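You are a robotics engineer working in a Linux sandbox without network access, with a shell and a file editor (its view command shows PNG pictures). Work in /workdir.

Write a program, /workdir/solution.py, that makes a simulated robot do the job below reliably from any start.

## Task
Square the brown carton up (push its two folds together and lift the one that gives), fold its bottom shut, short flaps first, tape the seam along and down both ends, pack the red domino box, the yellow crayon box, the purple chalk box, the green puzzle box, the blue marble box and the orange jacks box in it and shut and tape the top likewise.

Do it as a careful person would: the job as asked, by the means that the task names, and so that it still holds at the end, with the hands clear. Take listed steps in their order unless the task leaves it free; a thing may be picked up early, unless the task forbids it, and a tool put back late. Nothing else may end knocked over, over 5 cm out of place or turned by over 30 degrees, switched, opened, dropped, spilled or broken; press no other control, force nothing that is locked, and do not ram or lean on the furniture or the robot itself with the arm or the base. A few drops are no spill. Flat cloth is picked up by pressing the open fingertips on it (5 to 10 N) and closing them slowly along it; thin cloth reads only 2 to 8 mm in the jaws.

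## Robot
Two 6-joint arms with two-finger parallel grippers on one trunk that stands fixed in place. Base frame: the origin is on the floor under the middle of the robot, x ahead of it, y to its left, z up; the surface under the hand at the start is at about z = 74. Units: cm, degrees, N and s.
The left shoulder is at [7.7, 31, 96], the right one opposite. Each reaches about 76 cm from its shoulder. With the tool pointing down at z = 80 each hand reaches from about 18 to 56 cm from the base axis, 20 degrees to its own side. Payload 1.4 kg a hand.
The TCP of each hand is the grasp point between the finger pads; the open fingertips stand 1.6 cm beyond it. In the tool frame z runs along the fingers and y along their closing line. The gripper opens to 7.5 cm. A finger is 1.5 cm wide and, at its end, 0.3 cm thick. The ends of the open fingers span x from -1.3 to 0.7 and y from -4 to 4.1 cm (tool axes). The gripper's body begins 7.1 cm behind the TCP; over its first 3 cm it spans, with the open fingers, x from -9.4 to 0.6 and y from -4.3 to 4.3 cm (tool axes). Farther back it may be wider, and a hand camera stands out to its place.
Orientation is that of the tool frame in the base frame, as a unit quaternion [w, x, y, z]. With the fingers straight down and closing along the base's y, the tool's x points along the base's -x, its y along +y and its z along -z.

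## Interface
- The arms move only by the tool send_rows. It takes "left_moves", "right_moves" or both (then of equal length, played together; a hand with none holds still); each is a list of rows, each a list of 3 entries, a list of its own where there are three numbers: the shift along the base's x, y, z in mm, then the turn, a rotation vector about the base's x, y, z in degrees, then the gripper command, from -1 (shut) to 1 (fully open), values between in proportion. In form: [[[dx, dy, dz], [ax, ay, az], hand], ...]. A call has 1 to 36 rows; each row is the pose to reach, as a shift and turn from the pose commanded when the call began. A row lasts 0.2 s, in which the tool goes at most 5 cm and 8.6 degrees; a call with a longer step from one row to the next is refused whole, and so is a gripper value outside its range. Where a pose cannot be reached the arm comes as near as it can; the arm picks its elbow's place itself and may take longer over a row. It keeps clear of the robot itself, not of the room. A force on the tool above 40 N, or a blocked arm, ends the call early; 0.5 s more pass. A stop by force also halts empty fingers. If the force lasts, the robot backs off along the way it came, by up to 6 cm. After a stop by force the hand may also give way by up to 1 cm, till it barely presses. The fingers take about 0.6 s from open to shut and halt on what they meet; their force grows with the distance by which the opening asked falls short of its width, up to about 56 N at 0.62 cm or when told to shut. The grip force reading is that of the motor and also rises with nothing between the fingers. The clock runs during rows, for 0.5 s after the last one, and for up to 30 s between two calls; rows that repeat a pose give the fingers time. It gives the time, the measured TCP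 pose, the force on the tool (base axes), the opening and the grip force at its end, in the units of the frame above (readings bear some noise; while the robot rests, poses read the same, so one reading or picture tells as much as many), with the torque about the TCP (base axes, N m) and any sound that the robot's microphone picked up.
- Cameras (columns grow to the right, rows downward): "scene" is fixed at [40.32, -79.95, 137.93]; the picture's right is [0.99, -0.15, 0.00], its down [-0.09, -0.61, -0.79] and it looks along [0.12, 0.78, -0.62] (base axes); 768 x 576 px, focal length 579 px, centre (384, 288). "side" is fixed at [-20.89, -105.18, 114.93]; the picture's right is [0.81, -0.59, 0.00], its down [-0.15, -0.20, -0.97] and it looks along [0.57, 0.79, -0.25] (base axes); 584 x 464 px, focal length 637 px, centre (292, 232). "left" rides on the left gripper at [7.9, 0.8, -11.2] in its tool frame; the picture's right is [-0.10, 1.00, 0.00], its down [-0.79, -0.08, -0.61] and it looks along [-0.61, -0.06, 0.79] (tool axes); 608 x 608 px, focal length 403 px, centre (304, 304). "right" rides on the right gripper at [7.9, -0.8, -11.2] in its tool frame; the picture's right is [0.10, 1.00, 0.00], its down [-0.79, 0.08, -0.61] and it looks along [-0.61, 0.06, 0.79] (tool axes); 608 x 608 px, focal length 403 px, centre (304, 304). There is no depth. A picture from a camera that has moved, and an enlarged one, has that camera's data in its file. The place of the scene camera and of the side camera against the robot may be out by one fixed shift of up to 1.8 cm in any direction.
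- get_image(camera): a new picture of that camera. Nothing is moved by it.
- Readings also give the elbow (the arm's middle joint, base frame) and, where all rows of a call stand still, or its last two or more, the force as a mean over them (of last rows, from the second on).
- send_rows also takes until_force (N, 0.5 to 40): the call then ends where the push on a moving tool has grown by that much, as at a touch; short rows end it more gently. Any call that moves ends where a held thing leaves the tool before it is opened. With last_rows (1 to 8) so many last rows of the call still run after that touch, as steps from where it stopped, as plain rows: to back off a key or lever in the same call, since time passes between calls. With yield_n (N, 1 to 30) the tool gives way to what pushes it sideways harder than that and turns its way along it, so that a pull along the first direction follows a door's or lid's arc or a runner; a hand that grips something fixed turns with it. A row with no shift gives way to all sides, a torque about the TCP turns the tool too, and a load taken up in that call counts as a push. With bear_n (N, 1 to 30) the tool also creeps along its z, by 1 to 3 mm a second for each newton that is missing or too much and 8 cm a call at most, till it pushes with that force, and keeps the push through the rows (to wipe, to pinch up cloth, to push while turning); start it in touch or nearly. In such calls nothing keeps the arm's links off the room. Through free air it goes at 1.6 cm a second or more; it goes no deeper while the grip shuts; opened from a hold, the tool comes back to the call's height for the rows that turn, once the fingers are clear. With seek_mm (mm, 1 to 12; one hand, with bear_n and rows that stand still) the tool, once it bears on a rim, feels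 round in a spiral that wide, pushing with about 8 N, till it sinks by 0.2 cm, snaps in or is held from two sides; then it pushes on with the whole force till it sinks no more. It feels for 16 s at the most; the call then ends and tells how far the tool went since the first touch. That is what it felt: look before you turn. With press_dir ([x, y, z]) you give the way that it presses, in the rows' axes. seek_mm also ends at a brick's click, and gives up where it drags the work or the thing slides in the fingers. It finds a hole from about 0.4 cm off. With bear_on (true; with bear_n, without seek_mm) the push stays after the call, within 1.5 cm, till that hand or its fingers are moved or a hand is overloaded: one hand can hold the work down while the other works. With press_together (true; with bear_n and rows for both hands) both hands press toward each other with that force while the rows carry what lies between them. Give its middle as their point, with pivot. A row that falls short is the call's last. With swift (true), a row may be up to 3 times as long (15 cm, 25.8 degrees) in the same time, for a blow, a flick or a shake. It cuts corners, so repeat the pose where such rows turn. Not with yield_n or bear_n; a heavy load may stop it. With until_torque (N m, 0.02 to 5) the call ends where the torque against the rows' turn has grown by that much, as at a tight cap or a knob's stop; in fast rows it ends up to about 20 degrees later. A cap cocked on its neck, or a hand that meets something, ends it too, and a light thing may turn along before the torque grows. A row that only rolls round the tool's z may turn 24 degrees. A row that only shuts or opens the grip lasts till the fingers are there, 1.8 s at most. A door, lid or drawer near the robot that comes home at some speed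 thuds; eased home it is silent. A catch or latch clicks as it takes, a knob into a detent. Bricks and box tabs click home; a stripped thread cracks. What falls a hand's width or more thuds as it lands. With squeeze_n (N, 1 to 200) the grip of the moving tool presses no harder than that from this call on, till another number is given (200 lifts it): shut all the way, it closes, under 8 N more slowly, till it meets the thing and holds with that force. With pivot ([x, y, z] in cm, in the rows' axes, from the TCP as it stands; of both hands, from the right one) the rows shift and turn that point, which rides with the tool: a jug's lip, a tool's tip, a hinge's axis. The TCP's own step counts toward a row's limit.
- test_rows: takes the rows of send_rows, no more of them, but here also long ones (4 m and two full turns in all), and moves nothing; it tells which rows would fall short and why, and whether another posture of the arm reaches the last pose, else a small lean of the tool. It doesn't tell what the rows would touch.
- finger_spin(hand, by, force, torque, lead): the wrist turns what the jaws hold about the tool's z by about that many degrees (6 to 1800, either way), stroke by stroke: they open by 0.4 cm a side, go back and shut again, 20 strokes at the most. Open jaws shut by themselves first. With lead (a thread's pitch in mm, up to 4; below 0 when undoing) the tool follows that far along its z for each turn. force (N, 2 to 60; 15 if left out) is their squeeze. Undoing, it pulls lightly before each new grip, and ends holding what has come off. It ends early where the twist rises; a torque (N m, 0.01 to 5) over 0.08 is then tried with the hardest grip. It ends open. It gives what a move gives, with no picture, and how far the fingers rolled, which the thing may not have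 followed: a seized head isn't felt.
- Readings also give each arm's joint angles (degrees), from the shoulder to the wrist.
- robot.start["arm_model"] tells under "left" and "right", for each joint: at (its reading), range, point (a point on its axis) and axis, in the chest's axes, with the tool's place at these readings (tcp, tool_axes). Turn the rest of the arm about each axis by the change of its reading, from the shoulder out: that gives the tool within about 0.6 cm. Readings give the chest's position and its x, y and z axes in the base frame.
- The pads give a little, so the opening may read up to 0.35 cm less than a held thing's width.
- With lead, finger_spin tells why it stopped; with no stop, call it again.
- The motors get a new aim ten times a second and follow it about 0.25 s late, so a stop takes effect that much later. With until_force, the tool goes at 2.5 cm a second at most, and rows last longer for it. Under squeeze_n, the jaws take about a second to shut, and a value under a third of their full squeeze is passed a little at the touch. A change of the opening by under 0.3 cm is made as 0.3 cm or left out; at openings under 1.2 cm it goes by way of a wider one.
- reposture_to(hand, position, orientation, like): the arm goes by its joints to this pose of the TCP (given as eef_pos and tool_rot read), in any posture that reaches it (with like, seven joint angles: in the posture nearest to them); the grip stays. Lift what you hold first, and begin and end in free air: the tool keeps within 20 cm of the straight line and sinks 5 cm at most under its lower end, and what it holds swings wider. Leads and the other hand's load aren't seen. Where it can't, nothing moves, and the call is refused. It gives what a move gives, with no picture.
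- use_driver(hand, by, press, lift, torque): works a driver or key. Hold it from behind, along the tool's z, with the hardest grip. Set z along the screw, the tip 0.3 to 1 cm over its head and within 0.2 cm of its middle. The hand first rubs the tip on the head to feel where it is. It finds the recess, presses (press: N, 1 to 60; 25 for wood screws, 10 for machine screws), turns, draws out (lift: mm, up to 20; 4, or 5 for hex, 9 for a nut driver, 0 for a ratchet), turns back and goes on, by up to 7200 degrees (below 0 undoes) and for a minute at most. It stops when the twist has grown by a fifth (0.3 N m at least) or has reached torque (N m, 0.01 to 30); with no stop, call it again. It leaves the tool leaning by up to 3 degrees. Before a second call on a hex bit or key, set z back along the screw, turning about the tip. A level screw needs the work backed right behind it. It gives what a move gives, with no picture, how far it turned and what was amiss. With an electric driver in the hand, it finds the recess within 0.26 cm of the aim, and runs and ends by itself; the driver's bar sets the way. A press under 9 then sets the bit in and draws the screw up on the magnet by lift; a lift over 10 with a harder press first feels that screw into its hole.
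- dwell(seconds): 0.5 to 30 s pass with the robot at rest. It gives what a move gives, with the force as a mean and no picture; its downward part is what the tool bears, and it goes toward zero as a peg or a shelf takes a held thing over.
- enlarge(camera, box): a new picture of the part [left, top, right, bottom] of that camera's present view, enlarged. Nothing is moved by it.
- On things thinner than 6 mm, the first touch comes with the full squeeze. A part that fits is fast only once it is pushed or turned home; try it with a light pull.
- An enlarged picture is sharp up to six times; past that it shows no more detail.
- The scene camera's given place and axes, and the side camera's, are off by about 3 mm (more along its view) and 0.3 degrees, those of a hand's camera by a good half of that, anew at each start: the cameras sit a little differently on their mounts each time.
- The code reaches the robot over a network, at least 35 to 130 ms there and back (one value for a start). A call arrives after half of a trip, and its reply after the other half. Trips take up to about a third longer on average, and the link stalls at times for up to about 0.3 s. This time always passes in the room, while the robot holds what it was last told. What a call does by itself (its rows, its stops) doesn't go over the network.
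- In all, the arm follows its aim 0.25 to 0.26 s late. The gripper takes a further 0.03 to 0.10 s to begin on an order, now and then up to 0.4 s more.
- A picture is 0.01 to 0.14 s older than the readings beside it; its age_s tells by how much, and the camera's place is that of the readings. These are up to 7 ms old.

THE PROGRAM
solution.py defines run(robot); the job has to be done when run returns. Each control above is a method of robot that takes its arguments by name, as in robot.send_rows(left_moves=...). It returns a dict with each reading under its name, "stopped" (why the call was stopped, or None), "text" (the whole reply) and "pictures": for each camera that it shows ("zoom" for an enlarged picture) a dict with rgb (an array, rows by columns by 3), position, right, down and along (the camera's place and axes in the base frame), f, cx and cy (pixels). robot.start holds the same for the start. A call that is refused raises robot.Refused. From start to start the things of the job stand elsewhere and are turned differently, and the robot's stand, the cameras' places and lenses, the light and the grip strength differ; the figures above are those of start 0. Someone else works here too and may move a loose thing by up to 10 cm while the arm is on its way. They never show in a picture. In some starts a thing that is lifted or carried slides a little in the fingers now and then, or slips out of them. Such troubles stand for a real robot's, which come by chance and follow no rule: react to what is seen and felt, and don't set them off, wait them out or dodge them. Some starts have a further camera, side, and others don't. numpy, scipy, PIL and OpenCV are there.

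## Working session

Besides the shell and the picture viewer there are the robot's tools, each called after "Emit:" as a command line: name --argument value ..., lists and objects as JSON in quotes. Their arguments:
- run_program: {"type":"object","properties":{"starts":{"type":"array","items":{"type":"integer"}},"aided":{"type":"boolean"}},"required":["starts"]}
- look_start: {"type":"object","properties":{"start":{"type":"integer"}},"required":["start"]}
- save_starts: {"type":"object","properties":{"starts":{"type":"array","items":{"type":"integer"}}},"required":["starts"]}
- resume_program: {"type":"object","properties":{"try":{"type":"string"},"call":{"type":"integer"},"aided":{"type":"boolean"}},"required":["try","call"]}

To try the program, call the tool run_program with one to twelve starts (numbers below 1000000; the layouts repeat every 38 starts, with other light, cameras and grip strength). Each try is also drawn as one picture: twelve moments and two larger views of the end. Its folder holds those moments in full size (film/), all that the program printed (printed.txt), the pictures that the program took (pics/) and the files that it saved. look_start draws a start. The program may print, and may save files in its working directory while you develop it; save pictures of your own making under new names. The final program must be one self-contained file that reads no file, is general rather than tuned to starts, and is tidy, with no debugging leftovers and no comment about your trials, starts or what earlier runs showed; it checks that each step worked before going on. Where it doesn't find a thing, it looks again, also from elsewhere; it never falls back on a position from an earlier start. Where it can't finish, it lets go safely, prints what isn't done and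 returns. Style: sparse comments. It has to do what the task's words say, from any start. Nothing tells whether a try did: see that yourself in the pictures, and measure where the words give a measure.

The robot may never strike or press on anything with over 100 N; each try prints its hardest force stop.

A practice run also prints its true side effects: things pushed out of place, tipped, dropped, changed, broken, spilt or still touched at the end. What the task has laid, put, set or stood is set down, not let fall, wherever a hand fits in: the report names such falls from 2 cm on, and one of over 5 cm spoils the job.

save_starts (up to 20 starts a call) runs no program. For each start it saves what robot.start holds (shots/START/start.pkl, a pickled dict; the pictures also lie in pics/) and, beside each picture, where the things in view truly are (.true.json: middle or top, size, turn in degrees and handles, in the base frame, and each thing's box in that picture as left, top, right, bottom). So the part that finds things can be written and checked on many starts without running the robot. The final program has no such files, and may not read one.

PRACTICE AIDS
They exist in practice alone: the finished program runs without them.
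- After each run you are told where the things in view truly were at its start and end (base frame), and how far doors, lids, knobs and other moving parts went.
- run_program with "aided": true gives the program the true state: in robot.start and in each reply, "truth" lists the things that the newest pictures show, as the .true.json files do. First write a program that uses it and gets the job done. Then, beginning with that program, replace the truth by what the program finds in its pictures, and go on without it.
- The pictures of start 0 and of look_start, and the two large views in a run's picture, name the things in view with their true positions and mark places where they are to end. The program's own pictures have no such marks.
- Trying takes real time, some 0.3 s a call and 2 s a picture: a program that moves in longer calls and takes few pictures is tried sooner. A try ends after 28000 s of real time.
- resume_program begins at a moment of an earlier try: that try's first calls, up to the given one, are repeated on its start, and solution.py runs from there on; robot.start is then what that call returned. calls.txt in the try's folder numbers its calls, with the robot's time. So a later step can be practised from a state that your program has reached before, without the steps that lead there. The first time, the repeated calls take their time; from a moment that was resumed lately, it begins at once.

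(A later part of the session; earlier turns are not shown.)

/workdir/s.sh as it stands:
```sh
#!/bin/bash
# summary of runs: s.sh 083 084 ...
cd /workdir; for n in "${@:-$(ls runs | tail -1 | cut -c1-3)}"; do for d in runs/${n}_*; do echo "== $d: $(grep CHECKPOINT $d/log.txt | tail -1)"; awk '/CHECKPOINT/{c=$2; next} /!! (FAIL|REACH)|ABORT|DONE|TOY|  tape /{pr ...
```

Emit:
run_program --starts '[40,44,45,46,47,48,49,50]' --aided true

```text
start 40: the program ran to its end; ended at 2365 s after 1542 calls; force stops 0; side effects: none; picture: runs/120_start40/film.png
truly, at the start (base frame, cm): brown carton middle [41.1, -21.8, 74.2], turned -95.0 degrees; red domino box middle [41.6, -0.5, 75.7], turned 95.0 degrees; brown carton inside top [37.2, -21.5, 81.8], turned -95.0 degrees; yellow crayon box middle [52.9, 3.2, 75.1], turned 50.0 degrees; purple chalk box middle [67.1, 3.2, 75.3], turned -80.0 degrees; green puzzle box middle [61.6, 22.6, 75.8], turned 129.0 degrees; blue marble box middle [41.0, 19.8, 75.8], turned -176.0 degrees; orange jacks box middle [72.7, 14.0, 75.5], turned -168.0 degrees; brown carton left bottom flap middle [33.4, -17.6, 74.8], turned to 0.0 degrees (shut 90.0, open 0.0); brown carton left wall middle [41.4, -18.3, 74.8], turned to 2.0 degrees (shut 90.0, open 0.0); brown carton front bottom flap middle [32.8, -21.1, 74.2], turned to 0.0 degrees (shut 90.0, open 0.0); brown carton left top flap middle [49.4, -19.0, 74.8], turned to 0.0 degrees (shut 90.0, open 0.0); brown carton front top flap middle [49.5, -22.5, 74.2], turned to 0.0 degrees (shut 90.0, open 0.0); pink gift tray middle [50.0, 57.8, 76.5], turned -90.0 degrees; brown carton back bottom flap middle [31.5, -36.0, 75.1], turned to 0.0 degrees (shut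 90.0, open 0.0); brown carton back wall middle [39.8, -36.8, 75.1], turned to 178.0 degrees (shut 90.0, open 0.0)
truly, at the end (base frame, cm): brown carton middle [50.9, -14.0, 78.7], turned -93.0 degrees; red domino box middle [39.9, -17.6, 76.4], turned -96.0 degrees; brown carton inside top [43.2, -13.7, 74.8], turned -93.0 degrees; yellow crayon box middle [46.7, -18.4, 75.8], turned -96.0 degrees; purple chalk box middle [46.3, -9.0, 76.1], turned 86.0 degrees; green puzzle box middle [39.4, -8.3, 76.5], turned -94.0 degrees; blue marble box middle [47.2, -14.5, 78.9], turned -91.0 degrees; orange jacks box middle [40.7, -13.0, 79.7], turned -93.0 degrees; brown carton left top flap middle [43.4, -6.0, 82.9], turned to 90.0 degrees (shut 90.0, open 0.0); brown carton left wall middle [43.7, -2.2, 78.7], turned to 92.2 degrees (shut 90.0, open 0.0); brown carton back top flap middle [39.4, -12.9, 83.3], turned to 90.1 degrees (shut 90.0, open 0.0); brown carton back wall middle [35.6, -12.7, 78.7], turned to 87.8 degrees (shut 90.0, open 0.0); brown carton left bottom flap middle [43.4, -6.0, 74.5], turned to 89.7 degrees (shut 90.0, open 0.0); brown carton front top flap middle [47.1, -13.8, 83.3], turned to 90.3 degrees (shut 90.0, open 0.0); brown carton back bottom flap middle [39.4, -12.9, 74.2], turned to 90.0 degrees (shut 90.0, open 0.0); brown carton right top flap middle [43.0, -20.7, 82.9], turned to 90.0 degrees (shut 90.0, open 0.0)
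truly, parts that move: brown carton left bottom flap turns from 90 (shut) to 0 (open) degrees: 0 at the start, 0 to 122.4 on the way, 89.7 at the end; brown carton left wall turns from 90 (shut) to 0 (open) degrees: 2 at the start, 2 to 135 on the way, 92.2 at the end; brown carton front bottom flap turns from 90 (shut) to 0 (open) degrees: 0 at the start, -1.3 to 90.3 on the way, 90 at the end; brown carton left top flap turns from 90 (shut) to 0 (open) degrees: 0 at the start, 0 to 123.8 on the way, 90 at the end; brown carton front top flap turns from 90 (shut) to 0 (open) degrees: 0 at the start, -12 to 90.3 on the way, 90.3 at the end; brown carton back bottom flap turns from 90 (shut) to 0 (open) degrees: 0 at the start, -0.3 to 90.3 on the way, 90 at the end; brown carton back wall turns from 90 (shut) to 0 (open) degrees: 178 at the start, 45 to 178 on the way, 87.8 at the end; brown carton back top flap turns from 90 (shut) to 0 (open) degrees: 0 at the start, -12 to 90.3 on the way, 90.1 at the end

start 44: the program ran to its end; ended at 2431 s after 1536 calls; force stops 0; side effects: none; picture: runs/120_start44/film.png
truly, at the start (base frame, cm): red domino box middle [60.0, 2.7, 75.7], turned 162.0 degrees; brown carton inside top [54.0, -17.8, 81.8], turned -120.0 degrees; yellow crayon box middle [40.3, -9.6, 75.1], turned 175.0 degrees; purple chalk box middle [44.5, 21.1, 75.3], turned -167.0 degrees; green puzzle box middle [54.4, 18.7, 75.8], turned -87.0 degrees; blue marble box middle [40.0, 3.6, 75.8], turned -19.0 degrees; orange jacks box middle [70.3, 3.9, 75.5], turned 5.0 degrees; brown carton back bottom flap middle [42.6, -28.5, 75.1], turned to 0.0 degrees (shut 90.0, open 0.0); brown carton right bottom flap middle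 [41.1, -31.8, 74.4], turned to -0.0 degrees (shut 90.0, open 0.0); brown carton front bottom flap middle [50.2, -15.6, 74.2], turned to 0.0 degrees (shut 90.0, open 0.0); pink gift tray middle [55.0, 57.8, 76.5], turned -90.0 degrees; brown carton back wall middle [49.8, -32.8, 75.1], turned to 178.0 degrees (shut 90.0, open 0.0); brown carton left bottom flap middle [52.3, -12.8, 74.8], turned to 0.0 degrees (shut 90.0, open 0.0); brown carton right wall middle [48.0, -35.8, 74.4], turned to 2.0 degrees (shut 90.0, open 0.0); brown carton left wall middle [59.2, -16.8, 74.8], turned to 2.0 degrees (shut 90.0, open 0.0); brown carton back top flap middle [57.0, -37.0, 75.1], turned to 0.0 degrees (shut 90.0, open 0.0)
truly, at the end (base frame, cm): brown carton middle [51.9, -12.9, 78.7], turned -92.0 degrees; red domino box middle [41.0, -17.2, 76.4], turned 86.0 degrees; brown carton inside top [44.3, -12.7, 74.8], turned -92.0 degrees; yellow crayon box middle [47.5, -17.6, 75.8], turned 85.0 degrees; purple chalk box middle [47.0, -8.2, 76.0], turned -91.0 degrees; green puzzle box middle [40.6, -7.6, 76.5], turned -92.0 degrees; blue marble box middle [47.6, -13.4, 78.9], turned 91.0 degrees; orange jacks box middle [40.7, -13.1, 79.7], turned 90.0 degrees; red tape gun middle [61.0, -57.7, 76.9], turned -10.0 degrees; brown carton right wall middle [43.9, -23.8, 78.7], turned to 90.6 degrees (shut 90.0, open 0.0); brown carton right top flap middle [44.1, -20.0, 82.9], turned to 90.0 degrees (shut 90.0, open 0.0); brown carton right bottom flap middle [44.1, -20.0, 74.5], turned to 89.7 degrees (shut 90.0, open 0.0)
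truly, parts that move: brown carton back bottom flap turns from 90 (shut) to 0 (open) degrees: 0 at the start, -3.5 to 90.3 on the way, 90 at the end; brown carton right bottom flap turns from 90 (shut) to 0 (open) degrees: -0 at the start, -0 to 127.2 on the way, 89.7 at the end; brown carton front bottom flap turns from 90 (shut) to 0 (open) degrees: 0 at the start, -1.5 to 90.3 on the way, 90 at the end; brown carton back wall turns from 90 (shut) to 0 (open) degrees: 178 at the start, 47.5 to 178 on the way, 89.4 at the end; brown carton left bottom flap turns from 90 (shut) to 0 (open) degrees: 0 at the start, 0 to 122 on the way, 89.7 at the end; brown carton right wall turns from 90 (shut) to 0 (open) degrees: 2 at the start, 2 to 135 on the way, 90.6 at the end; brown carton left wall turns from 90 (shut) to 0 (open) degrees: 2 at the start, 2 to 135 on the way, 90.6 at the end; brown carton back top flap turns from 90 (shut) to 0 (open) degrees: 0 at the start, -1.7 to 90.3 on the way, 90.1 at the end

start 45: the program ran to its end; ended at 2070 s after 1365 calls; force stops 0; side effects: post puzzle was dropped, not set down; picture: runs/120_start45/film.png
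truly, at the start (base frame, cm): brown carton middle [56.5, -11.6, 74.2], turned -147.0 degrees; red domino box middle [37.0, 0.8, 75.7], turned 1.0 degrees; brown carton inside top [54.3, -8.3, 81.8], turned -147.0 degrees; yellow crayon box middle [53.9, 12.4, 75.1], turned -168.0 degrees; purple chalk box middle [67.9, 22.2, 75.3], turned 113.0 degrees; green puzzle box middle [47.9, 23.7, 75.8], turned -121.0 degrees; blue marble box middle [39.6, 9.9, 75.8], turned 96.0 degrees; orange jacks box middle [57.4, 28.9, 75.5], turned 114.0 degrees; brown carton back bottom flap middle [39.4, -12.9, 75.1], turned to 0.0 degrees (shut 90.0, open 0.0); brown carton right bottom flap middle [36.7, -15.1, 74.4], turned to -0.0 degrees (shut 90.0, open 0.0); brown carton back wall middle [44.0, -19.9, 75.1], turned to 178.0 degrees (shut 90.0, open 0.0); brown carton front bottom flap middle [51.9, -4.6, 74.2], turned to 0.0 degrees (shut 90.0, open 0.0); brown carton left bottom flap middle [55.0, -3.0, 74.8], turned to 0.0 degrees (shut 90.0, open 0.0); brown carton back top flap middle [48.6, -26.9, 75.1], turned to 0.0 degrees (shut 90.0, open 0.0); brown carton left wall middle [59.4, -9.7, 74.8], turned to 2.0 degrees (shut 90.0, open 0.0); brown carton front top flap middle [61.1, -18.6, 74.2], turned to 0.0 degrees (shut 90.0, open 0.0)
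truly, at the end (base frame, cm): brown carton middle [51.4, -12.2, 78.7], turned -88.0 degrees; red domino box middle [39.9, -17.5, 76.5], turned -84.0 degrees; brown carton inside top [43.7, -12.5, 74.8], turned -88.0 degrees; yellow crayon box middle [48.0, -17.7, 75.8], turned 87.0 degrees; purple chalk box middle [48.6, -7.7, 76.0], turned 94.0 degrees; green puzzle box middle [44.5, -11.3, 78.3], turned -76.0 degrees; blue marble box middle [39.7, -6.5, 77.2], turned -130.0 degrees; orange jacks box middle [39.2, -13.6, 79.3], turned -75.0 degrees; red tape gun middle [57.7, -58.6, 76.9], turned -7.0 degrees; brown carton right wall middle [44.2, -24.0, 78.7], turned to 87.5 degrees (shut 90.0, open 0.0); brown carton right top flap middle [43.9, -20.2, 82.9], turned to 90.0 degrees (shut 90.0, open 0.0); brown carton right bottom flap middle [43.9, -20.2, 74.5], turned to 89.7 degrees (shut 90.0, open 0.0); pink gift tray middle [50.0, 62.8, 76.5], turned -90.0 degrees
truly, parts that move: brown carton back bottom flap turns from 90 (shut) to 0 (open) degrees: 0 at the start, -1.8 to 90.3 on the way, 90 at the end; brown carton right bottom flap turns from 90 (shut) to 0 (open) degrees: -0 at the start, -0 to 124.5 on the way, 89.7 at the end; brown carton back wall turns from 90 (shut) to 0 (open) degrees: 178 at the start, 45 to 178 on the way, 92.5 at the end; brown carton front bottom flap turns from 90 (shut) to 0 (open) degrees: 0 at the start, -1.5 to 90.3 on the way, 90 at the end; brown carton left bottom flap turns from 90 (shut) to 0 (open) degrees: 0 at the start, 0 to 124.3 on the way, 89.7 at the end; brown carton back top flap turns from 90 (shut) to 0 (open) degrees: 0 at the start, -0.2 to 90.3 on the way, 90.1 at the end; brown carton left wall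 turns from 90 (shut) to 0 (open) degrees: 2 at the start, 2 to 135 on the way, 87.5 at the end; brown carton front top flap turns from 90 (shut) to 0 (open) degrees: 0 at the start, -3 to 90.3 on the way, 90.3 at the end

start 46: the program ran to its end; ended at 2178 s after 1380 calls; force stops 1, the hardest at 40 N; side effects: none; picture: runs/120_start46/film.png
truly, at the start (base frame, cm): brown carton middle [43.2, -19.4, 74.2], turned -92.0 degrees; red domino box middle [41.5, 15.8, 75.7], turned -13.0 degrees; brown carton inside top [39.2, -19.3, 81.8], turned -92.0 degrees; yellow crayon box middle [42.1, 4.5, 75.1], turned 111.0 degrees; purple chalk box middle [69.0, 16.5, 75.3], turned -173.0 degrees; green puzzle box middle [57.2, 28.9, 75.8], turned 40.0 degrees; blue marble box middle [37.2, 27.4, 75.8], turned -57.0 degrees; orange jacks box middle [59.5, 2.6, 75.5], turned -144.0 degrees; brown carton left bottom flap middle [35.3, -15.7, 74.8], turned to 0.0 degrees (shut 90.0, open 0.0); brown carton front bottom flap middle [34.8, -19.1, 74.2], turned to 0.0 degrees (shut 90.0, open 0.0); brown carton left wall middle [43.3, -15.9, 74.8], turned to 2.0 degrees (shut 90.0, open 0.0); brown carton back bottom flap middle [34.3, -34.1, 75.1], turned to 0.0 degrees (shut 90.0, open 0.0); brown carton left top flap middle [51.3, -16.2, 74.8], turned to 0.0 degrees (shut 90.0, open 0.0); brown carton back wall middle [42.7, -34.4, 75.1], turned to 178.0 degrees (shut 90.0, open 0.0); brown carton right bottom flap middle [34.6, -37.7, 74.4], turned to -0.0 degrees (shut 90.0, open 0.0); brown carton front top flap middle [51.6, -19.7, 74.2], turned to 0.0 degrees (shut 90.0, open 0.0)
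truly, at the end (base frame, cm): brown carton middle [51.9, -13.0, 78.7], turned -91.0 degrees; red domino box middle [40.8, -17.1, 76.4], turned -92.0 degrees; brown carton inside top [44.2, -12.8, 74.8], turned -91.0 degrees; yellow crayon box middle [47.6, -17.5, 75.8], turned 86.0 degrees; purple chalk box middle [47.0, -8.4, 76.0], turned -89.0 degrees; green puzzle box middle [40.6, -8.0, 76.5], turned 89.0 degrees; orange jacks box middle [41.2, -13.0, 79.7], turned 90.0 degrees; brown carton left top flap middle [44.2, -5.3, 82.9], turned to 90.0 degrees (shut 90.0, open 0.0); brown carton left wall middle [44.4, -1.5, 78.7], turned to 91.2 degrees (shut 90.0, open 0.0); brown carton back top flap middle [40.3, -12.4, 83.3], turned to 90.2 degrees (shut 90.0, open 0.0); brown carton back wall middle [36.5, -12.4, 78.7], turned to 88.8 degrees (shut 90.0, open 0.0); brown carton left bottom flap middle [44.2, -5.3, 74.5], turned to 89.7 degrees (shut 90.0, open 0.0); brown carton front top flap middle [48.1, -12.9, 83.3], turned to 90.3 degrees (shut 90.0, open 0.0); brown carton back bottom flap middle [40.3, -12.4, 74.2], turned to 90.0 degrees (shut 90.0, open 0.0); brown carton right top flap middle [44.2, -20.0, 82.9], turned to 90.0 degrees (shut 90.0, open 0.0); brown carton front bottom flap middle [48.1, -12.9, 74.2], turned to 90.0 degrees (shut 90.0, open 0.0)
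truly, parts that move: brown carton left bottom flap turns from 90 (shut) to 0 (open) degrees: 0 at the start, 0 to 119.8 on the way, 89.7 at the end; brown carton front bottom flap turns from 90 (shut) to 0 (open) degrees: 0 at the start, -1.3 to 90.3 on the way, 90 at the end; brown carton left wall turns from 90 (shut) to 0 (open) degrees: 2 at the start, 2 to 135 on the way, 91.2 at the end; brown carton back bottom flap turns from 90 (shut) to 0 (open) degrees: 0 at the start, -1.2 to 90.3 on the way, 90 at the end; brown carton left top flap turns from 90 (shut) to 0 (open) degrees: 0 at the start, -0.2 to 124.6 on the way, 90 at the end; brown carton back wall turns from 90 (shut) to 0 (open) degrees: 178 at the start, 54.3 to 178 on the way, 88.8 at the end; brown carton right bottom flap turns from 90 (shut) to 0 (open) degrees: -0 at the start, -0 to 125.6 on the way, 89.7 at the end; brown carton front top flap turns from 90 (shut) to 0 (open) degrees: 0 at the start, -11.4 to 90.3 on the way, 90.3 at the end

start 47: the program ran to its end; ended at 2201 s after 1433 calls; force stops 0; side effects: none; picture: runs/120_start47/film.png
truly, at the start (base frame, cm): brown carton middle [48.2, -12.2, 74.2], turned -53.0 degrees; red domino box middle [52.5, 27.1, 75.7], turned 47.0 degrees; brown carton inside top [45.0, -14.6, 81.8], turned -53.0 degrees; yellow crayon box middle [38.6, 11.5, 75.1], turned -11.0 degrees; purple chalk box middle [58.5, 10.4, 75.3], turned -74.0 degrees; green puzzle box middle [68.7, 21.5, 75.8], turned 58.0 degrees; blue marble box middle [46.6, 37.4, 75.8], turned -7.0 degrees; orange jacks box middle [68.9, 33.3, 75.5], turned 161.0 degrees; brown carton left bottom flap middle [39.7, -14.2, 74.8], turned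 to 0.0 degrees (shut 90.0, open 0.0); brown carton front bottom flap middle [41.5, -17.3, 74.2], turned to 0.0 degrees (shut 90.0, open 0.0); brown carton left wall middle [46.1, -9.4, 74.8], turned to 2.0 degrees (shut 90.0, open 0.0); brown carton left top flap middle [52.4, -4.6, 74.8], turned to 0.0 degrees (shut 90.0, open 0.0); pink gift tray middle [50.0, 67.8, 76.5], turned -90.0 degrees; brown carton front top flap middle [54.9, -7.1, 74.2], turned to 0.0 degrees (shut 90.0, open 0.0); brown carton back bottom flap middle [50.6, -29.2, 75.1], turned to 0.0 degrees (shut 90.0, open 0.0); brown carton back wall middle [57.3, -24.1, 75.1], turned to 178.0 degrees (shut 90.0, open 0.0)
truly, at the end (base frame, cm): brown carton middle [49.9, -13.6, 78.7], turned -93.0 degrees; red domino box middle [39.0, -17.1, 76.4], turned -96.0 degrees; brown carton inside top [42.3, -13.1, 74.8], turned -93.0 degrees; yellow crayon box middle [45.6, -17.6, 75.8], turned -96.0 degrees; purple chalk box middle [45.7, -8.3, 76.1], turned -96.0 degrees; green puzzle box middle [38.4, -7.9, 76.5], turned 84.0 degrees; blue marble box middle [45.1, -13.2, 78.9], turned 98.0 degrees; orange jacks box middle [38.5, -12.7, 79.7], turned 90.0 degrees; brown carton left top flap middle [42.5, -5.5, 82.9], turned to 90.0 degrees (shut 90.0, open 0.0); brown carton back top flap middle [38.4, -12.3, 83.3], turned to 90.2 degrees (shut 90.0, open 0.0); brown carton left wall middle [42.9, -1.7, 78.7], turned to 92.4 degrees (shut 90.0, open 0.0); brown carton back wall middle [34.6, -12.1, 78.7], turned to 87.6 degrees (shut 90.0, open 0.0); brown carton front top flap middle [46.1, -13.4, 83.3], turned to 90.3 degrees (shut 90.0, open 0.0); brown carton left bottom flap middle [42.5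, -5.5, 74.5], turned to 89.7 degrees (shut 90.0, open 0.0); brown carton right top flap middle [42.1, -20.2, 82.9], turned to 90.0 degrees (shut 90.0, open 0.0); brown carton back bottom flap middle [38.4, -12.3, 74.2], turned to 90.0 degrees (shut 90.0, open 0.0)
truly, parts that move: brown carton left bottom flap turns from 90 (shut) to 0 (open) degrees: 0 at the start, 0 to 125 on the way, 89.7 at the end; brown carton front bottom flap turns from 90 (shut) to 0 (open) degrees: 0 at the start, -1.5 to 90.3 on the way, 90 at the end; brown carton left wall turns from 90 (shut) to 0 (open) degrees: 2 at the start, 2 to 135 on the way, 92.4 at the end; brown carton left top flap turns from 90 (shut) to 0 (open) degrees: 0 at the start, 0 to 104.4 on the way, 90 at the end; brown carton front top flap turns from 90 (shut) to 0 (open) degrees: 0 at the start, -11.9 to 90.3 on the way, 90.3 at the end; brown carton back bottom flap turns from 90 (shut) to 0 (open) degrees: 0 at the start, -0.2 to 90.3 on the way, 90 at the end; brown carton back wall turns from 90 (shut) to 0 (open) degrees: 178 at the start, 54.2 to 178 on the way, 87.6 at the end; brown carton right bottom flap turns from 90 (shut) to 0 (open) degrees: -0 at the start, -0 to 124.6 on the way, 89.7 at the end

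start 48: the program ran to its end; ended at 2573 s after 1728 calls; force stops 0; side effects: none; picture: runs/120_start48/film.png
truly, at the start (base frame, cm): brown carton middle [44.2, -12.1, 74.2], turned -74.0 degrees; red domino box middle [39.0, 6.7, 75.7], turned 146.0 degrees; brown carton inside top [40.4, -13.2, 81.8], turned -74.0 degrees; yellow crayon box middle [51.2, 10.5, 75.1], turned -100.0 degrees; purple chalk box middle [56.8, 25.6, 75.3], turned -149.0 degrees; green puzzle box middle [43.6, 28.1, 75.8], turned 171.0 degrees; blue marble box middle [35.6, 19.6, 75.8], turned 163.0 degrees; orange jacks box middle [64.5, 8.5, 75.5], turned -84.0 degrees; brown carton left bottom flap middle [35.5, -10.9, 74.8], turned to 0.0 degrees (shut 90.0, open 0.0); brown carton front bottom flap middle [36.1, -14.4, 74.2], turned to 0.0 degrees (shut 90.0, open 0.0); brown carton left wall middle [43.2, -8.7, 74.8], turned to 2.0 degrees (shut 90.0, open 0.0); pink gift tray middle [45.0, 62.8, 76.5], turned -90.0 degrees; brown carton back bottom flap middle [40.3, -28.8, 75.1], turned to 0.0 degrees (shut 90.0, open 0.0); brown carton left top flap middle [50.9, -6.5, 74.8], turned to 0.0 degrees (shut 90.0, open 0.0); brown carton back wall middle [48.3, -26.5, 75.1], turned to 178.0 degrees (shut 90.0, open 0.0); brown carton front top flap middle [52.2, -9.7, 74.2], turned to 0.0 degrees (shut 90.0, open 0.0)
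truly, at the end (base frame, cm): brown carton middle [51.5, -13.0, 78.7], turned -92.0 degrees; red domino box middle [40.4, -17.0, 76.4], turned -93.0 degrees; brown carton inside top [43.8, -12.7, 74.8], turned -92.0 degrees; yellow crayon box middle [47.1, -17.6, 75.8], turned 86.0 degrees; purple chalk box middle [47.2, -8.5, 76.0], turned -91.0 degrees; green puzzle box middle [40.2, -7.5, 76.5], turned 87.0 degrees; blue marble box middle [47.4, -13.5, 78.9], turned -91.0 degrees; orange jacks box middle [41.0, -12.5, 79.7], turned -92.0 degrees; red tape gun middle [43.7, -52.4, 76.9], turned 30.0 degrees; brown carton left top flap middle [44.0, -5.2, 82.9], turned to 90.0 degrees (shut 90.0, open 0.0); brown carton back top flap middle [39.9, -12.2, 83.3], turned to 90.1 degrees (shut 90.0, open 0.0); brown carton left wall middle [44.2, -1.4, 78.7], turned to 91.4 degrees (shut 90.0, open 0.0); brown carton back wall middle [36.1, -12.1, 78.7], turned to 88.6 degrees (shut 90.0, open 0.0); brown carton front top flap middle [47.6, -12.9, 83.3], turned to 90.3 degrees (shut 90.0, open 0.0); brown carton left bottom flap middle [44.0, -5.2, 74.5], turned to 89.7 degrees (shut 90.0, open 0.0); brown carton right top flap middle [43.6, -19.9, 82.9], turned to 90.0 degrees (shut 90.0, open 0.0)
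truly, parts that move: brown carton left bottom flap turns from 90 (shut) to 0 (open) degrees: 0 at the start, 0 to 118.2 on the way, 89.7 at the end; brown carton front bottom flap turns from 90 (shut) to 0 (open) degrees: 0 at the start, -1.5 to 90.3 on the way, 90 at the end; brown carton left wall turns from 90 (shut) to 0 (open) degrees: 2 at the start, 2 to 135 on the way, 91.4 at the end; brown carton back bottom flap turns from 90 (shut) to 0 (open) degrees: 0 at the start, -0.2 to 90.3 on the way, 90 at the end; brown carton left top flap turns from 90 (shut) to 0 (open) degrees: 0 at the start, 0 to 125.8 on the way, 90 at the end; brown carton back wall turns from 90 (shut) to 0 (open) degrees: 178 at the start, 54.3 to 178 on the way, 88.6 at the end; brown carton front top flap turns from 90 (shut) to 0 (open) degrees: 0 at the start, -11.6 to 90.3 on the way, 90.3 at the end; brown carton right bottom flap turns from 90 (shut) to 0 (open) degrees: -0 at the start, -0 to 125.5 on the way, 89.7 at the end

start 49: the program ran to its end; ended at 2182 s after 1392 calls; force stops 0; side effects: none; picture: runs/120_start49/film.png
truly, at the start (base frame, cm): red domino box middle [28.4, 22.2, 75.7], turned 64.0 degrees; brown carton inside top [38.7, 0.4, 81.8], turned -96.0 degrees; yellow crayon box middle [45.9, 16.7, 75.1], turned -179.0 degrees; purple chalk box middle [55.8, 17.4, 75.3], turned 87.0 degrees; green puzzle box middle [51.9, 35.5, 75.8], turned 170.0 degrees; blue marble box middle [39.8, 40.0, 75.8], turned 79.0 degrees; orange jacks box middle [47.5, 25.1, 75.5], turned -130.0 degrees; brown carton front bottom flap middle [34.3, 0.9, 74.2], turned to 0.0 degrees (shut 90.0, open 0.0); brown carton left bottom flap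 middle [35.1, 4.3, 74.8], turned to 0.0 degrees (shut 90.0, open 0.0); brown carton back bottom flap middle [32.6, -14.0, 75.1], turned to 0.0 degrees (shut 90.0, open 0.0); brown carton right bottom flap middle [32.6, -17.6, 74.4], turned to -0.0 degrees (shut 90.0, open 0.0); brown carton left wall middle [43.0, 3.4, 74.8], turned to 2.0 degrees (shut 90.0, open 0.0); brown carton back wall middle [40.9, -15.0, 75.1], turned to 178.0 degrees (shut 90.0, open 0.0); pink gift tray middle [40.0, 72.8, 76.5], turned -90.0 degrees; brown carton right wall middle [40.5, -18.5, 74.4], turned to 2.0 degrees (shut 90.0, open 0.0); brown carton left top flap middle [51.0, 2.5, 74.8], turned to 0.0 degrees (shut 90.0, open 0.0)
truly, at the end (base frame, cm): brown carton middle [50.6, -13.6, 78.7], turned -92.0 degrees; red domino box middle [40.1, -17.5, 76.4], turned -90.0 degrees; brown carton inside top [42.9, -13.3, 74.8], turned -92.0 degrees; yellow crayon box middle [46.7, -18.3, 75.8], turned 86.0 degrees; purple chalk box middle [45.4, -9.2, 76.0], turned 87.0 degrees; green puzzle box middle [39.4, -8.4, 76.5], turned -90.0 degrees; blue marble box middle [46.3, -14.2, 78.9], turned 91.0 degrees; orange jacks box middle [39.7, -13.7, 79.7], turned -91.0 degrees; brown carton back top flap middle [39.0, -12.9, 83.3], turned to 90.1 degrees (shut 90.0, open 0.0); brown carton right top flap middle [42.7, -20.6, 82.9], turned to 90.0 degrees (shut 90.0, open 0.0); brown carton back wall middle [35.2, -12.8, 78.7], turned to 88.9 degrees (shut 90.0, open 0.0); brown carton right wall middle [42.5, -24.4, 78.7], turned to 91.1 degrees (shut 90.0, open 0.0); brown carton front top flap middle [46.8, -13.5, 83.3], turned to 90.3 degrees (shut 90.0, open 0.0); brown carton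 left top flap middle [43.0, -5.8, 82.9], turned to 90.0 degrees (shut 90.0, open 0.0); brown carton left wall middle [43.2, -2.0, 78.7], turned to 91.1 degrees (shut 90.0, open 0.0); brown carton back bottom flap middle [39.0, -12.9, 74.2], turned to 90.0 degrees (shut 90.0, open 0.0)
truly, parts that move: brown carton front bottom flap turns from 90 (shut) to 0 (open) degrees: 0 at the start, -1.4 to 90.3 on the way, 90 at the end; brown carton left bottom flap turns from 90 (shut) to 0 (open) degrees: 0 at the start, 0 to 129.5 on the way, 89.7 at the end; brown carton back bottom flap turns from 90 (shut) to 0 (open) degrees: 0 at the start, -0.4 to 90.3 on the way, 90 at the end; brown carton right bottom flap turns from 90 (shut) to 0 (open) degrees: -0 at the start, -0 to 123.7 on the way, 89.7 at the end; brown carton left wall turns from 90 (shut) to 0 (open) degrees: 2 at the start, 2 to 135 on the way, 91.1 at the end; brown carton back wall turns from 90 (shut) to 0 (open) degrees: 178 at the start, 56 to 178 on the way, 88.9 at the end; brown carton right wall turns from 90 (shut) to 0 (open) degrees: 2 at the start, 2 to 135 on the way, 91.1 at the end; brown carton left top flap turns from 90 (shut) to 0 (open) degrees: 0 at the start, -1 to 125.9 on the way, 90 at the end

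start 50: the program ran to its end; ended at 52 s after 41 calls; force stops 0; side effects: none; picture: runs/120_start50/film.png
truly, at the start (base frame, cm): brown carton middle [45.6, -27.3, 74.2], turned -67.0 degrees; red domino box middle [62.1, -11.5, 75.7], turned -122.0 degrees; brown carton inside top [42.0, -28.9, 81.8], turned -67.0 degrees; yellow crayon box middle [55.5, 4.1, 75.1], turned -93.0 degrees; purple chalk box middle [46.5, -4.9, 75.3], turned -59.0 degrees; green puzzle box middle [37.3, 0.5, 75.8], turned -80.0 degrees; blue marble box middle [52.2, 17.6, 75.8], turned -118.0 degrees; orange jacks box middle [69.4, 12.1, 75.5], turned 55.0 degrees; brown carton left bottom flap middle [36.9, -27.3, 74.8], turned to 0.0 degrees (shut 90.0, open 0.0); brown carton front bottom flap middle [37.9, -30.7, 74.2], turned to 0.0 degrees (shut 90.0, open 0.0); brown carton left wall middle [44.3, -24.1, 74.8], turned to 2.0 degrees (shut 90.0, open 0.0); brown carton back bottom flap middle [43.9, -44.4, 75.1], turned to 0.0 degrees (shut 90.0, open 0.0); brown carton left top flap middle [51.6, -20.9, 74.8], turned to 0.0 degrees (shut 90.0, open 0.0); pink gift tray middle [55.0, 52.8, 76.5], turned -90.0 degrees; brown carton front top flap middle [53.3, -24.0, 74.2], turned to 0.0 degrees (shut 90.0, open 0.0); brown carton back wall middle [51.6, -41.1, 75.1], turned to 178.0 degrees (shut 90.0, open 0.0)
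truly, at the end (base frame, cm): brown carton middle [45.6, -27.3, 74.2], turned -67.0 degrees; red domino box middle [62.1, -11.5, 75.7], turned -122.0 degrees; brown carton inside top [42.0, -28.9, 81.8], turned -67.0 degrees; yellow crayon box middle [55.5, 4.1, 75.1], turned -93.0 degrees; purple chalk box middle [46.5, -4.9, 75.3], turned -59.0 degrees; green puzzle box middle [37.3, 0.5, 75.8], turned -80.0 degrees; blue marble box middle [52.2, 17.6, 75.8], turned -118.0 degrees; orange jacks box middle [69.4, 12.1, 75.5], turned 55.0 degrees; brown carton left bottom flap middle [36.9, -27.3, 74.8], turned to 0.0 degrees (shut 90.0, open 0.0); brown carton left wall middle [44.3, -24.1, 74.8], turned to 2.0 degrees (shut 90.0, open 0.0); brown carton front bottom flap middle [37.9, -30.7, 74.2], turned to 0.0 degrees (shut 90.0, open 0.0); brown carton left top flap middle [51.6, -20.9, 74.8], turned to 0.0 degrees (shut 90.0, open 0.0); pink gift tray middle [55.0, 52.8, 76.5], turned -90.0 degrees; brown carton front top flap middle [53.3, -24.0, 74.2], turned to 0.0 degrees (shut 90.0, open 0.0); brown carton back bottom flap middle [43.9, -44.4, 75.1], turned to 0.0 degrees (shut 90.0, open 0.0); brown carton back wall middle [51.6, -41.1, 75.1], turned to 178.0 degrees (shut 90.0, open 0.0)
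truly, parts that move: brown carton left bottom flap turns from 90 (shut) to 0 (open) degrees: 0 at the start, 0 to 0 on the way, 0 at the end; brown carton front bottom flap turns from 90 (shut) to 0 (open) degrees: 0 at the start, 0 to 0 on the way, 0 at the end; brown carton left wall turns from 90 (shut) to 0 (open) degrees: 2 at the start, 2 to 2 on the way, 2 at the end; brown carton back bottom flap turns from 90 (shut) to 0 (open) degrees: 0 at the start, 0 to 0 on the way, 0 at the end; brown carton left top flap turns from 90 (shut) to 0 (open) degrees: 0 at the start, 0 to 0 on the way, 0 at the end; brown carton front top flap turns from 90 (shut) to 0 (open) degrees: 0 at the start, 0 to 0 on the way, 0 at the end; brown carton back wall turns from 90 (shut) to 0 (open) degrees: 178 at the start, 178 to 178 on the way, 178 at the end
```

```bash
cd /workdir; EX='TOY\|  tape ' ./s.sh 120; cut -c1-250 runs/120_start50/log.txt; grep -h "  tape " runs/120_*/log.txt | awk '{printf "%s ", $0} END{print ""}' | sed 's/  tape //g; s/ rips//g; s/True//g'
```

```text
== runs/120_start40: CHECKPOINT end call 1536 t 2351.9 real 2182
  []  !! FAIL calibrate:1218>viewpoints:1061 the left hand cannot get a look at the carton
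  [yellow]  !! FAIL move_toy:1503>take:1342 the purple cannot be gripped
  [end]DONE
== runs/120_start44: CHECKPOINT end call 1531 t 2419.0 real 2258
  [red]  !! FAIL move_toy:1503>take:1342 the yellow cannot be gripped
  [end]DONE
== runs/120_start45: CHECKPOINT end call 1360 t 2059.0 real 2044
  [purple]  !! FAIL approach:1511>travel:923 stopped in row 26 (right hand): the held thing left the tool; the commanded pose is now the measured
  [end]DONE
== runs/120_start46: CHECKPOINT end call 1374 t 2165.9 real 2082
  [stand]  !! FAIL fold_and_tape:2392>fold_near_flap:2322 stopped in row 3 (left hand): the force on the tool passed its limit at 40 N (the readings are from 
  [end]DONE
== runs/120_start47: CHECKPOINT end call 1428 t 2187.2 real 2103
  [end]DONE
== runs/120_start48: CHECKPOINT end call 1724 t 2567.8 real 2392
  []  !! FAIL g:2749>calibrate:1225 the cameras do not show the carton where it was found
  [stand]  !! FAIL strip:1824>travel:923 stopped in row 33 (right hand): the held thing left the tool; the commanded pose is now the measured
  [upright]  !! FAIL move_toy:1503>take:1337 stopped in row 5 (left hand): the held thing left the tool; the commanded pose is now the measured o
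  [purple]  !! FAIL take:1313>plan:1366 the green has moved
  [purple]  !! FAIL approach:1511>travel:923 stopped in row 5 (right hand): the held thing left the tool; the commanded pose is now the measured 
  [blue]  !! FAIL approach:1511>travel:923 stopped in row 5 (right hand): the held thing left the tool; the commanded pose is now the measured 
  [end]DONE
== runs/120_start49: CHECKPOINT end call 1386 t 2169.7 real 2084
  [end]DONE
== runs/120_start50: 
  []  !! FAIL calibrate:1218>viewpoints:1061 the left hand cannot get a look at the carton
  []  !! FAIL calibrate:1218>viewpoints:1061 the left hand cannot get a look at the carton
  []  !! FAIL calibrate:1218>viewpoints:1061 the left hand cannot get a look at the carton
  []  !! FAIL calibrate:1218>viewpoints:1061 the left hand cannot get a look at the carton
  []  !! FAIL calibrate:1218>viewpoints:1061 the left hand cannot get a look at the carton
  []ABORT Failure('the left hand cannot get a look at the carton') [('main', 2769), ('_persisting', 2755), ('persist', 2522), ('g', 2749), ('calibrate', 1218), ('viewpoints', 1061
  found carton 0 (49.6,-34.8,-67) None
  !! FAIL calibrate:1218>viewpoints:1061 the left hand cannot get a look at the carton
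  found carton 0 (49.6,-34.8,-67) None
  !! FAIL calibrate:1218>viewpoints:1061 the left hand cannot get a look at the carton
  found carton 0 (49.6,-34.8,-67) None
  !! FAIL calibrate:1218>viewpoints:1061 the left hand cannot get a look at the carton
  found carton 0 (49.6,-34.8,-67) None
  !! FAIL calibrate:1218>viewpoints:1061 the left hand cannot get a look at the carton
  found carton 0 (49.6,-34.8,-67) None
  !! FAIL calibrate:1218>viewpoints:1061 the left hand cannot get a look at the carton
ABORT Failure('the left hand cannot get a look at the carton') [('main', 2769), ('_persisting', 2755), ('persist', 2522), ('g', 2749), ('calibrate', 1218), ('viewpoints', 1061)]
  TRUE abort [45.6, -27.3, 74.2] yaw -67.0 tilt 0 wall 2.0 
[ 6.8 15.8] 8  [ 6.3 21.3] 10  [ 6.8 16.3] 11  [ 6.8 21.3] 11  [ 6.3 15.3] 9  [ 6.3 21.3] 9  [ 6.8 15.8] 11  [ 6.8 21.3] 10  [ 6.3 15.8] 8  [ 6.3 21.3] 8  [ 6.8 16.3] 10  [ 6.8 21.3] 11  [ 6.3 15.8] 10  [ 6.3 21.3] 9  [ 6.8 16.3] 11  [ 6.8 21.3] 11  [ 6.3 15.3] 8  [ 6.3 21.3] 9  [ 6.8 16.3] 11  [ 6.8 21.3] 11  [ 6.3 15.8] 9  [ 6.3 21.3] 9  [ 6.8 16.3] 10  [ 6.8 21.3] 11  [ 6.3 15.8] 8  [ 6.3 21.3] 9  [ 6.8 16.3] 10  [ 6.8 21.3] 12  
```

```bash
cd /workdir; ls runs/120_start45 | grep -v "^s[0-9]" ; sed -n '/CHECKPOINT purple/,/CHECKPOINT orange/p' runs/120_start45/log.txt | cut -c1-170; grep -h "left the tool" runs/1[01]*/log.txt runs/12*/log.txt | grep FAIL | awk '{print $3, $7}' | sed 's/:[0-9]*//g' | sort | uniq -c | sort -k2
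```

```text
blue.ck
cal.ck
calls.txt
end.ck
film
film.png
green.ck
half.ck
half2.ck
joints.pk
log.txt
orange.ck
pics
printed.txt
purple.ck
red.ck
room.ck
solution.py
square.ck
stand.ck
survey.ck
taped.ck
taped2.ck
trace.txt
turned.ck
turned2.ck
upright.ck
yellow.ck
CHECKPOINT purple call 758 t 1143.3 real 955
  !! STOP stow:2420>approach:1511 stopped in row 26 (right hand): the held thing left the tool; the commanded pose is now the measured one
  !! FAIL approach:1511>travel:923 stopped in row 26 (right hand): the held thing left the tool; the commanded pose is now the measured
  see find_fallen:2446>look_inside:2438 (40.0,-25.2,-87)->(40.0,-25.4,-89) r90 w90 n248 sh0.59 sc0.18 v3 | [32.5, -25.5, 78.7] yaw 90.0 tilt 90 wall 90.6 bbf=90
  see g:2749>recover:2497 (40.0,-25.4,-89)->(40.3,-25.6,-90) r90 w90 n369 sh0.85 sc0.52 v1 | [32.5, -25.5, 78.7] yaw 90.0 tilt 90 wall 90.6 fbf=90 lbf=90
  TOY green [ 0.5 -1.4  5.6] -5 8
CHECKPOINT green call 805 t 1229.2 real 1013
  see pack:2483>look_inside:2438 (40.3,-25.6,-90)->(39.9,-25.2,-88) r90 w90 n191 sh0.50 sc0.24 v3 | [32.5, -25.5, 78.7] yaw 90.0 tilt 90 wall 90.6 bbf=90
  TOY blue [ 1.9  0.2 17.9] -2 19
CHECKPOINT blue call 857 t 1318.4 real 1089
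  see pack:2483>look_inside:2438 (39.9,-25.2,-88)->(40.0,-25.3,-88) r90 w90 n218 sh0.55 sc0.20 v3 | [32.6, -25.7, 78.7] yaw 90.0 tilt 90 wall 90.6 fbf=90
  TOY orange [-0.1  4.1  5.4] 7 4
CHECKPOINT orange call 909 t 1415.6 real 1188
      1 approach>travel 26
      3 approach>travel 5
      4 move_toy>take 5
      3 pack>take 5
      3 pick_gun>take 6
      1 put>release 4
      1 put>travel 21
      1 put>travel 23
      1 put>travel 4
      1 strip>travel 33
      1 strip>travel 35
      1 strip>travel 6
```

```bash
cd /workdir; cat src2/e_cal.py; sed -n '/CHECKPOINT yellow/,/CHECKPOINT purple/p' runs/120_start40/log.txt | cut -c1-170;  sed -n '/CHECKPOINT red/,/CHECKPOINT yellow/p' runs/120_start44/log.txt | cut -c1-170
```

```text
# ---------------------------------------------------------------- calibration

FLAT = carton(0, wall=2)
ARM_DOUBT = vec(0.6, 0.6, 0.6, 2.5, 2.5, 2.5, 0.9, 0.9, 0.9, 0.15, 0.15, 0.15, 0.2, 0.2, 0.2)
SCENE_DOUBT = vec(1.0, 1.0, 1.0, 0.3, 0.3, 0.3)


def difference(A, B):
    D = inv(A) @ B
    return np.concatenate([D[:3, 3], to_rotvec(D[:3, :3])])


def resect(view, shape, T, swing):
    """Fits the view's camera to a thing at T. Returns the fit's covariance, or None if the thing isn't there."""
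    sight = T[:3, 3] - view.T[:3, 3]
    steps = int(max(4.5, np.radians(swing) * np.linalg.norm(sight)) / 0.75)
    grid = 0.75 * np.arange(-steps, steps + 1)
    shifts = (grid[:, None, None] * view.T[:3, 0] + grid[:, None] * view.T[:3, 1]).reshape(-1, 3)
    rolls = np.arange(-(swing // 2), swing // 2 + 1) * 2.0
    scores = np.array([view.agreement(shape, turned(T, rot(sight, r), T[:3, 3]), shifts, 0.8)[0] for r in rolls])
    i, k = np.unravel_index(scores.argmax(), scores.shape)
    R = from_rotvec(np.degrees(np.cross(unit(sight), unit(sight + shifts[k])))) @ rot(sight, rolls[i])
    start, x = pose(view.T[:3, 3], R.T @ view.T[:3, :3]), np.zeros(6)
    scale = np.linalg.norm(sight) / view.f
    for reach in (1.2, 0.8, 0.5, 0.3, 0.2, 0.15):
        view.T = nudged(start, x)
        p, at, normal, count = view.edges(shape, T, reach)

        def misses(x):
            return ((view.project(apply(T, p), nudged(start, x)) - at) * normal).sum(1) * scale

        x, H = robust_fit(misses, x, reach / 2.5, vec(5, 5, 5, 30, 30, 30))
    view.T = nudged(start, x)
    good = (np.abs(misses(x)) < 0.1).sum()
    return 0.15 ** 2 * np.linalg.inv(H) if good > max(45, 0.5 * count) else None


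def viewpoints(bot, hand, target, count):
    """Poses from which the hand sees the target, with joint angles as unlike as can be."""
    arm, random, found = bot.arm[hand], np.random.default_rng(0), []
    for tried in range(5000):
        eye = target + random.uniform((-28, -28, 24), (14, 28, 44))
        T = watching(target, eye, random.normal(size=3))
        q, margin = arm.ik(T)
        if margin > 10 and abs(q[4] - 90) < 60 and arm.balls(q)[:, 2].min() > TABLE + 12 and T[0, 3] < 58:
            if arm.chain(q)[3][0] > 20 and bot.room(hand, q) > (6 if tried < 1500 else 3.5):
                found.append(q)
        if len(found) >= (90 if tried < 1500 else 25):
            break
    if len(found) < count:
        raise Failure(f"the {hand} hand cannot get a look at the carton")
    found = np.array(found)
    chosen = [found[found[:, 5].argmin()]]
    while len(chosen) < count:
        apart = np.linalg.norm((found[:, None] - chosen) * (1.5, 1, 1, 1, 1, 0.6), axis=2).min(1)
        chosen.append(found[apart.argmax()])
    return [arm.fk(q) for q in sorted(chosen, key=lambda q: q[5])]


def adjust(bot, fits, T):
    """Finds the errors of arms and cameras from views fitted to a thing at T; gives its pose and the views' misfits."""
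    slack = {True: vec(0.1, 0.1, 0.1, 0.16, 0.16, 0.16), False: vec(0.05, 0.05, 0.05, 0.02, 0.02, 0.02)}
    weights = [np.linalg.inv(np.linalg.cholesky(cov + np.diag(slack[v.camera in HANDS] ** 2))) for v, cov in fits]
    doubt = np.concatenate([(5, 5, 10), SCENE_DOUBT, ARM_DOUBT, ARM_DOUBT])

    def misfits(x):
        bot.scene_error = x[3:9]
        for arm, part in zip(bot.arm.values(), x[9:].reshape(2, -1)):
            arm.offset, arm.shift, arm.mount = np.split(part, (6, 9))
        moved = T @ inv(slid(T, x))
        return np.array([w @ difference(v.T, moved @ bot.lens(v)) for (v, _), w in zip(fits, weights)])

    x = least_squares(lambda x: np.concatenate([misfits(x).ravel(), x / doubt]), 0 * doubt, x_scale=doubt,
                      loss="soft_l1", f_scale=2.0, max_nfev=25).x
    return slid(T, x), np.linalg.norm(misfits(x), axis=1)
CHECKPOINT yellow call 760 t 1171.9 real 965
  found purple  (69.9,4.1,-85) ([69.4, 3.6, 75.3], -85.0, 0)
  found purple  (69.9,4.1,95) ([69.4, 3.6, 75.3], -85.0, 0)
  found purple  (69.9,4.1,-85) ([69.4, 3.6, 75.3], -85.0, 0)
  found purple  (69.9,4.1,95) ([69.4, 3.6, 75.3], -85.0, 0)
  found purple  (69.9,4.1,95) ([69.4, 3.6, 75.3], -85.0, 0)
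  !! FAIL move_toy:1503>take:1342 the purple cannot be gripped
  see g:2749>recover:2497 (40.2,-26.0,-90)->(40.2,-26.1,-90) r90 w90 n854 sh0.68 sc0.38 v3 | [32.1, -26.3, 78.7] yaw 90.0 tilt 90 wall 89.9 btf=5 fbf=90
  found purple  (61.5,7.1,97) ([61.0, 6.6, 75.3], -83.0, 0)
  see pack:2483>look_inside:2438 (40.2,-26.1,-90)->(40.2,-25.9,-90) r90 w90 n569 sh0.60 sc0.12 v3 | [32.1, -26.3, 78.7] yaw 90.0 tilt 90 wall 89.9 bbf=90 btf=5
  TOY purple [ 5.1 -3.3  2. ] 0 0
CHECKPOINT purple call 908 t 1418.0 real 1123
CHECKPOINT red call 748 t 1157.7 real 963
  found yellow  (62.9,26.5,-58) ([63.5, 26.8, 75.1], 121.0, 0)
  found yellow  (62.9,26.5,-58) ([63.5, 26.8, 75.1], 121.0, 0)
  found yellow  (62.9,26.5,-58) ([63.5, 26.8, 75.1], 121.0, 0)
  found yellow  (62.9,26.5,122) ([63.5, 26.8, 75.1], 121.0, 0)
  found yellow  (62.9,26.5,-58) ([63.5, 26.8, 75.1], 121.0, 0)
  !! FAIL move_toy:1503>take:1342 the yellow cannot be gripped
  see g:2749>recover:2497 (40.0,-26.1,-88)->(40.1,-26.1,-89) r90 w90 n357 sh0.86 sc0.30 v1 | [33.0, -26.0, 78.7] yaw 91.0 tilt 90 wall 88.9 fbf=90 lbf=90
  found yellow  (62.9,26.5,122) ([63.5, 26.8, 75.1], 121.0, 0)
  found yellow  (62.9,26.5,122) ([63.5, 26.8, 75.1], 121.0, 0)
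  see pack:2483>look_inside:2438 (40.1,-26.1,-89)->(40.2,-26.2,-89) r90 w90 n502 sh0.67 sc0.07 v3 | [33.1, -26.0, 78.7] yaw 91.0 tilt 90 wall 88.9 bbf=90 btf=2
  TOY yellow [-5.3 -2.6  1.8] -2 0
CHECKPOINT yellow call 861 t 1371.1 real 1101
```

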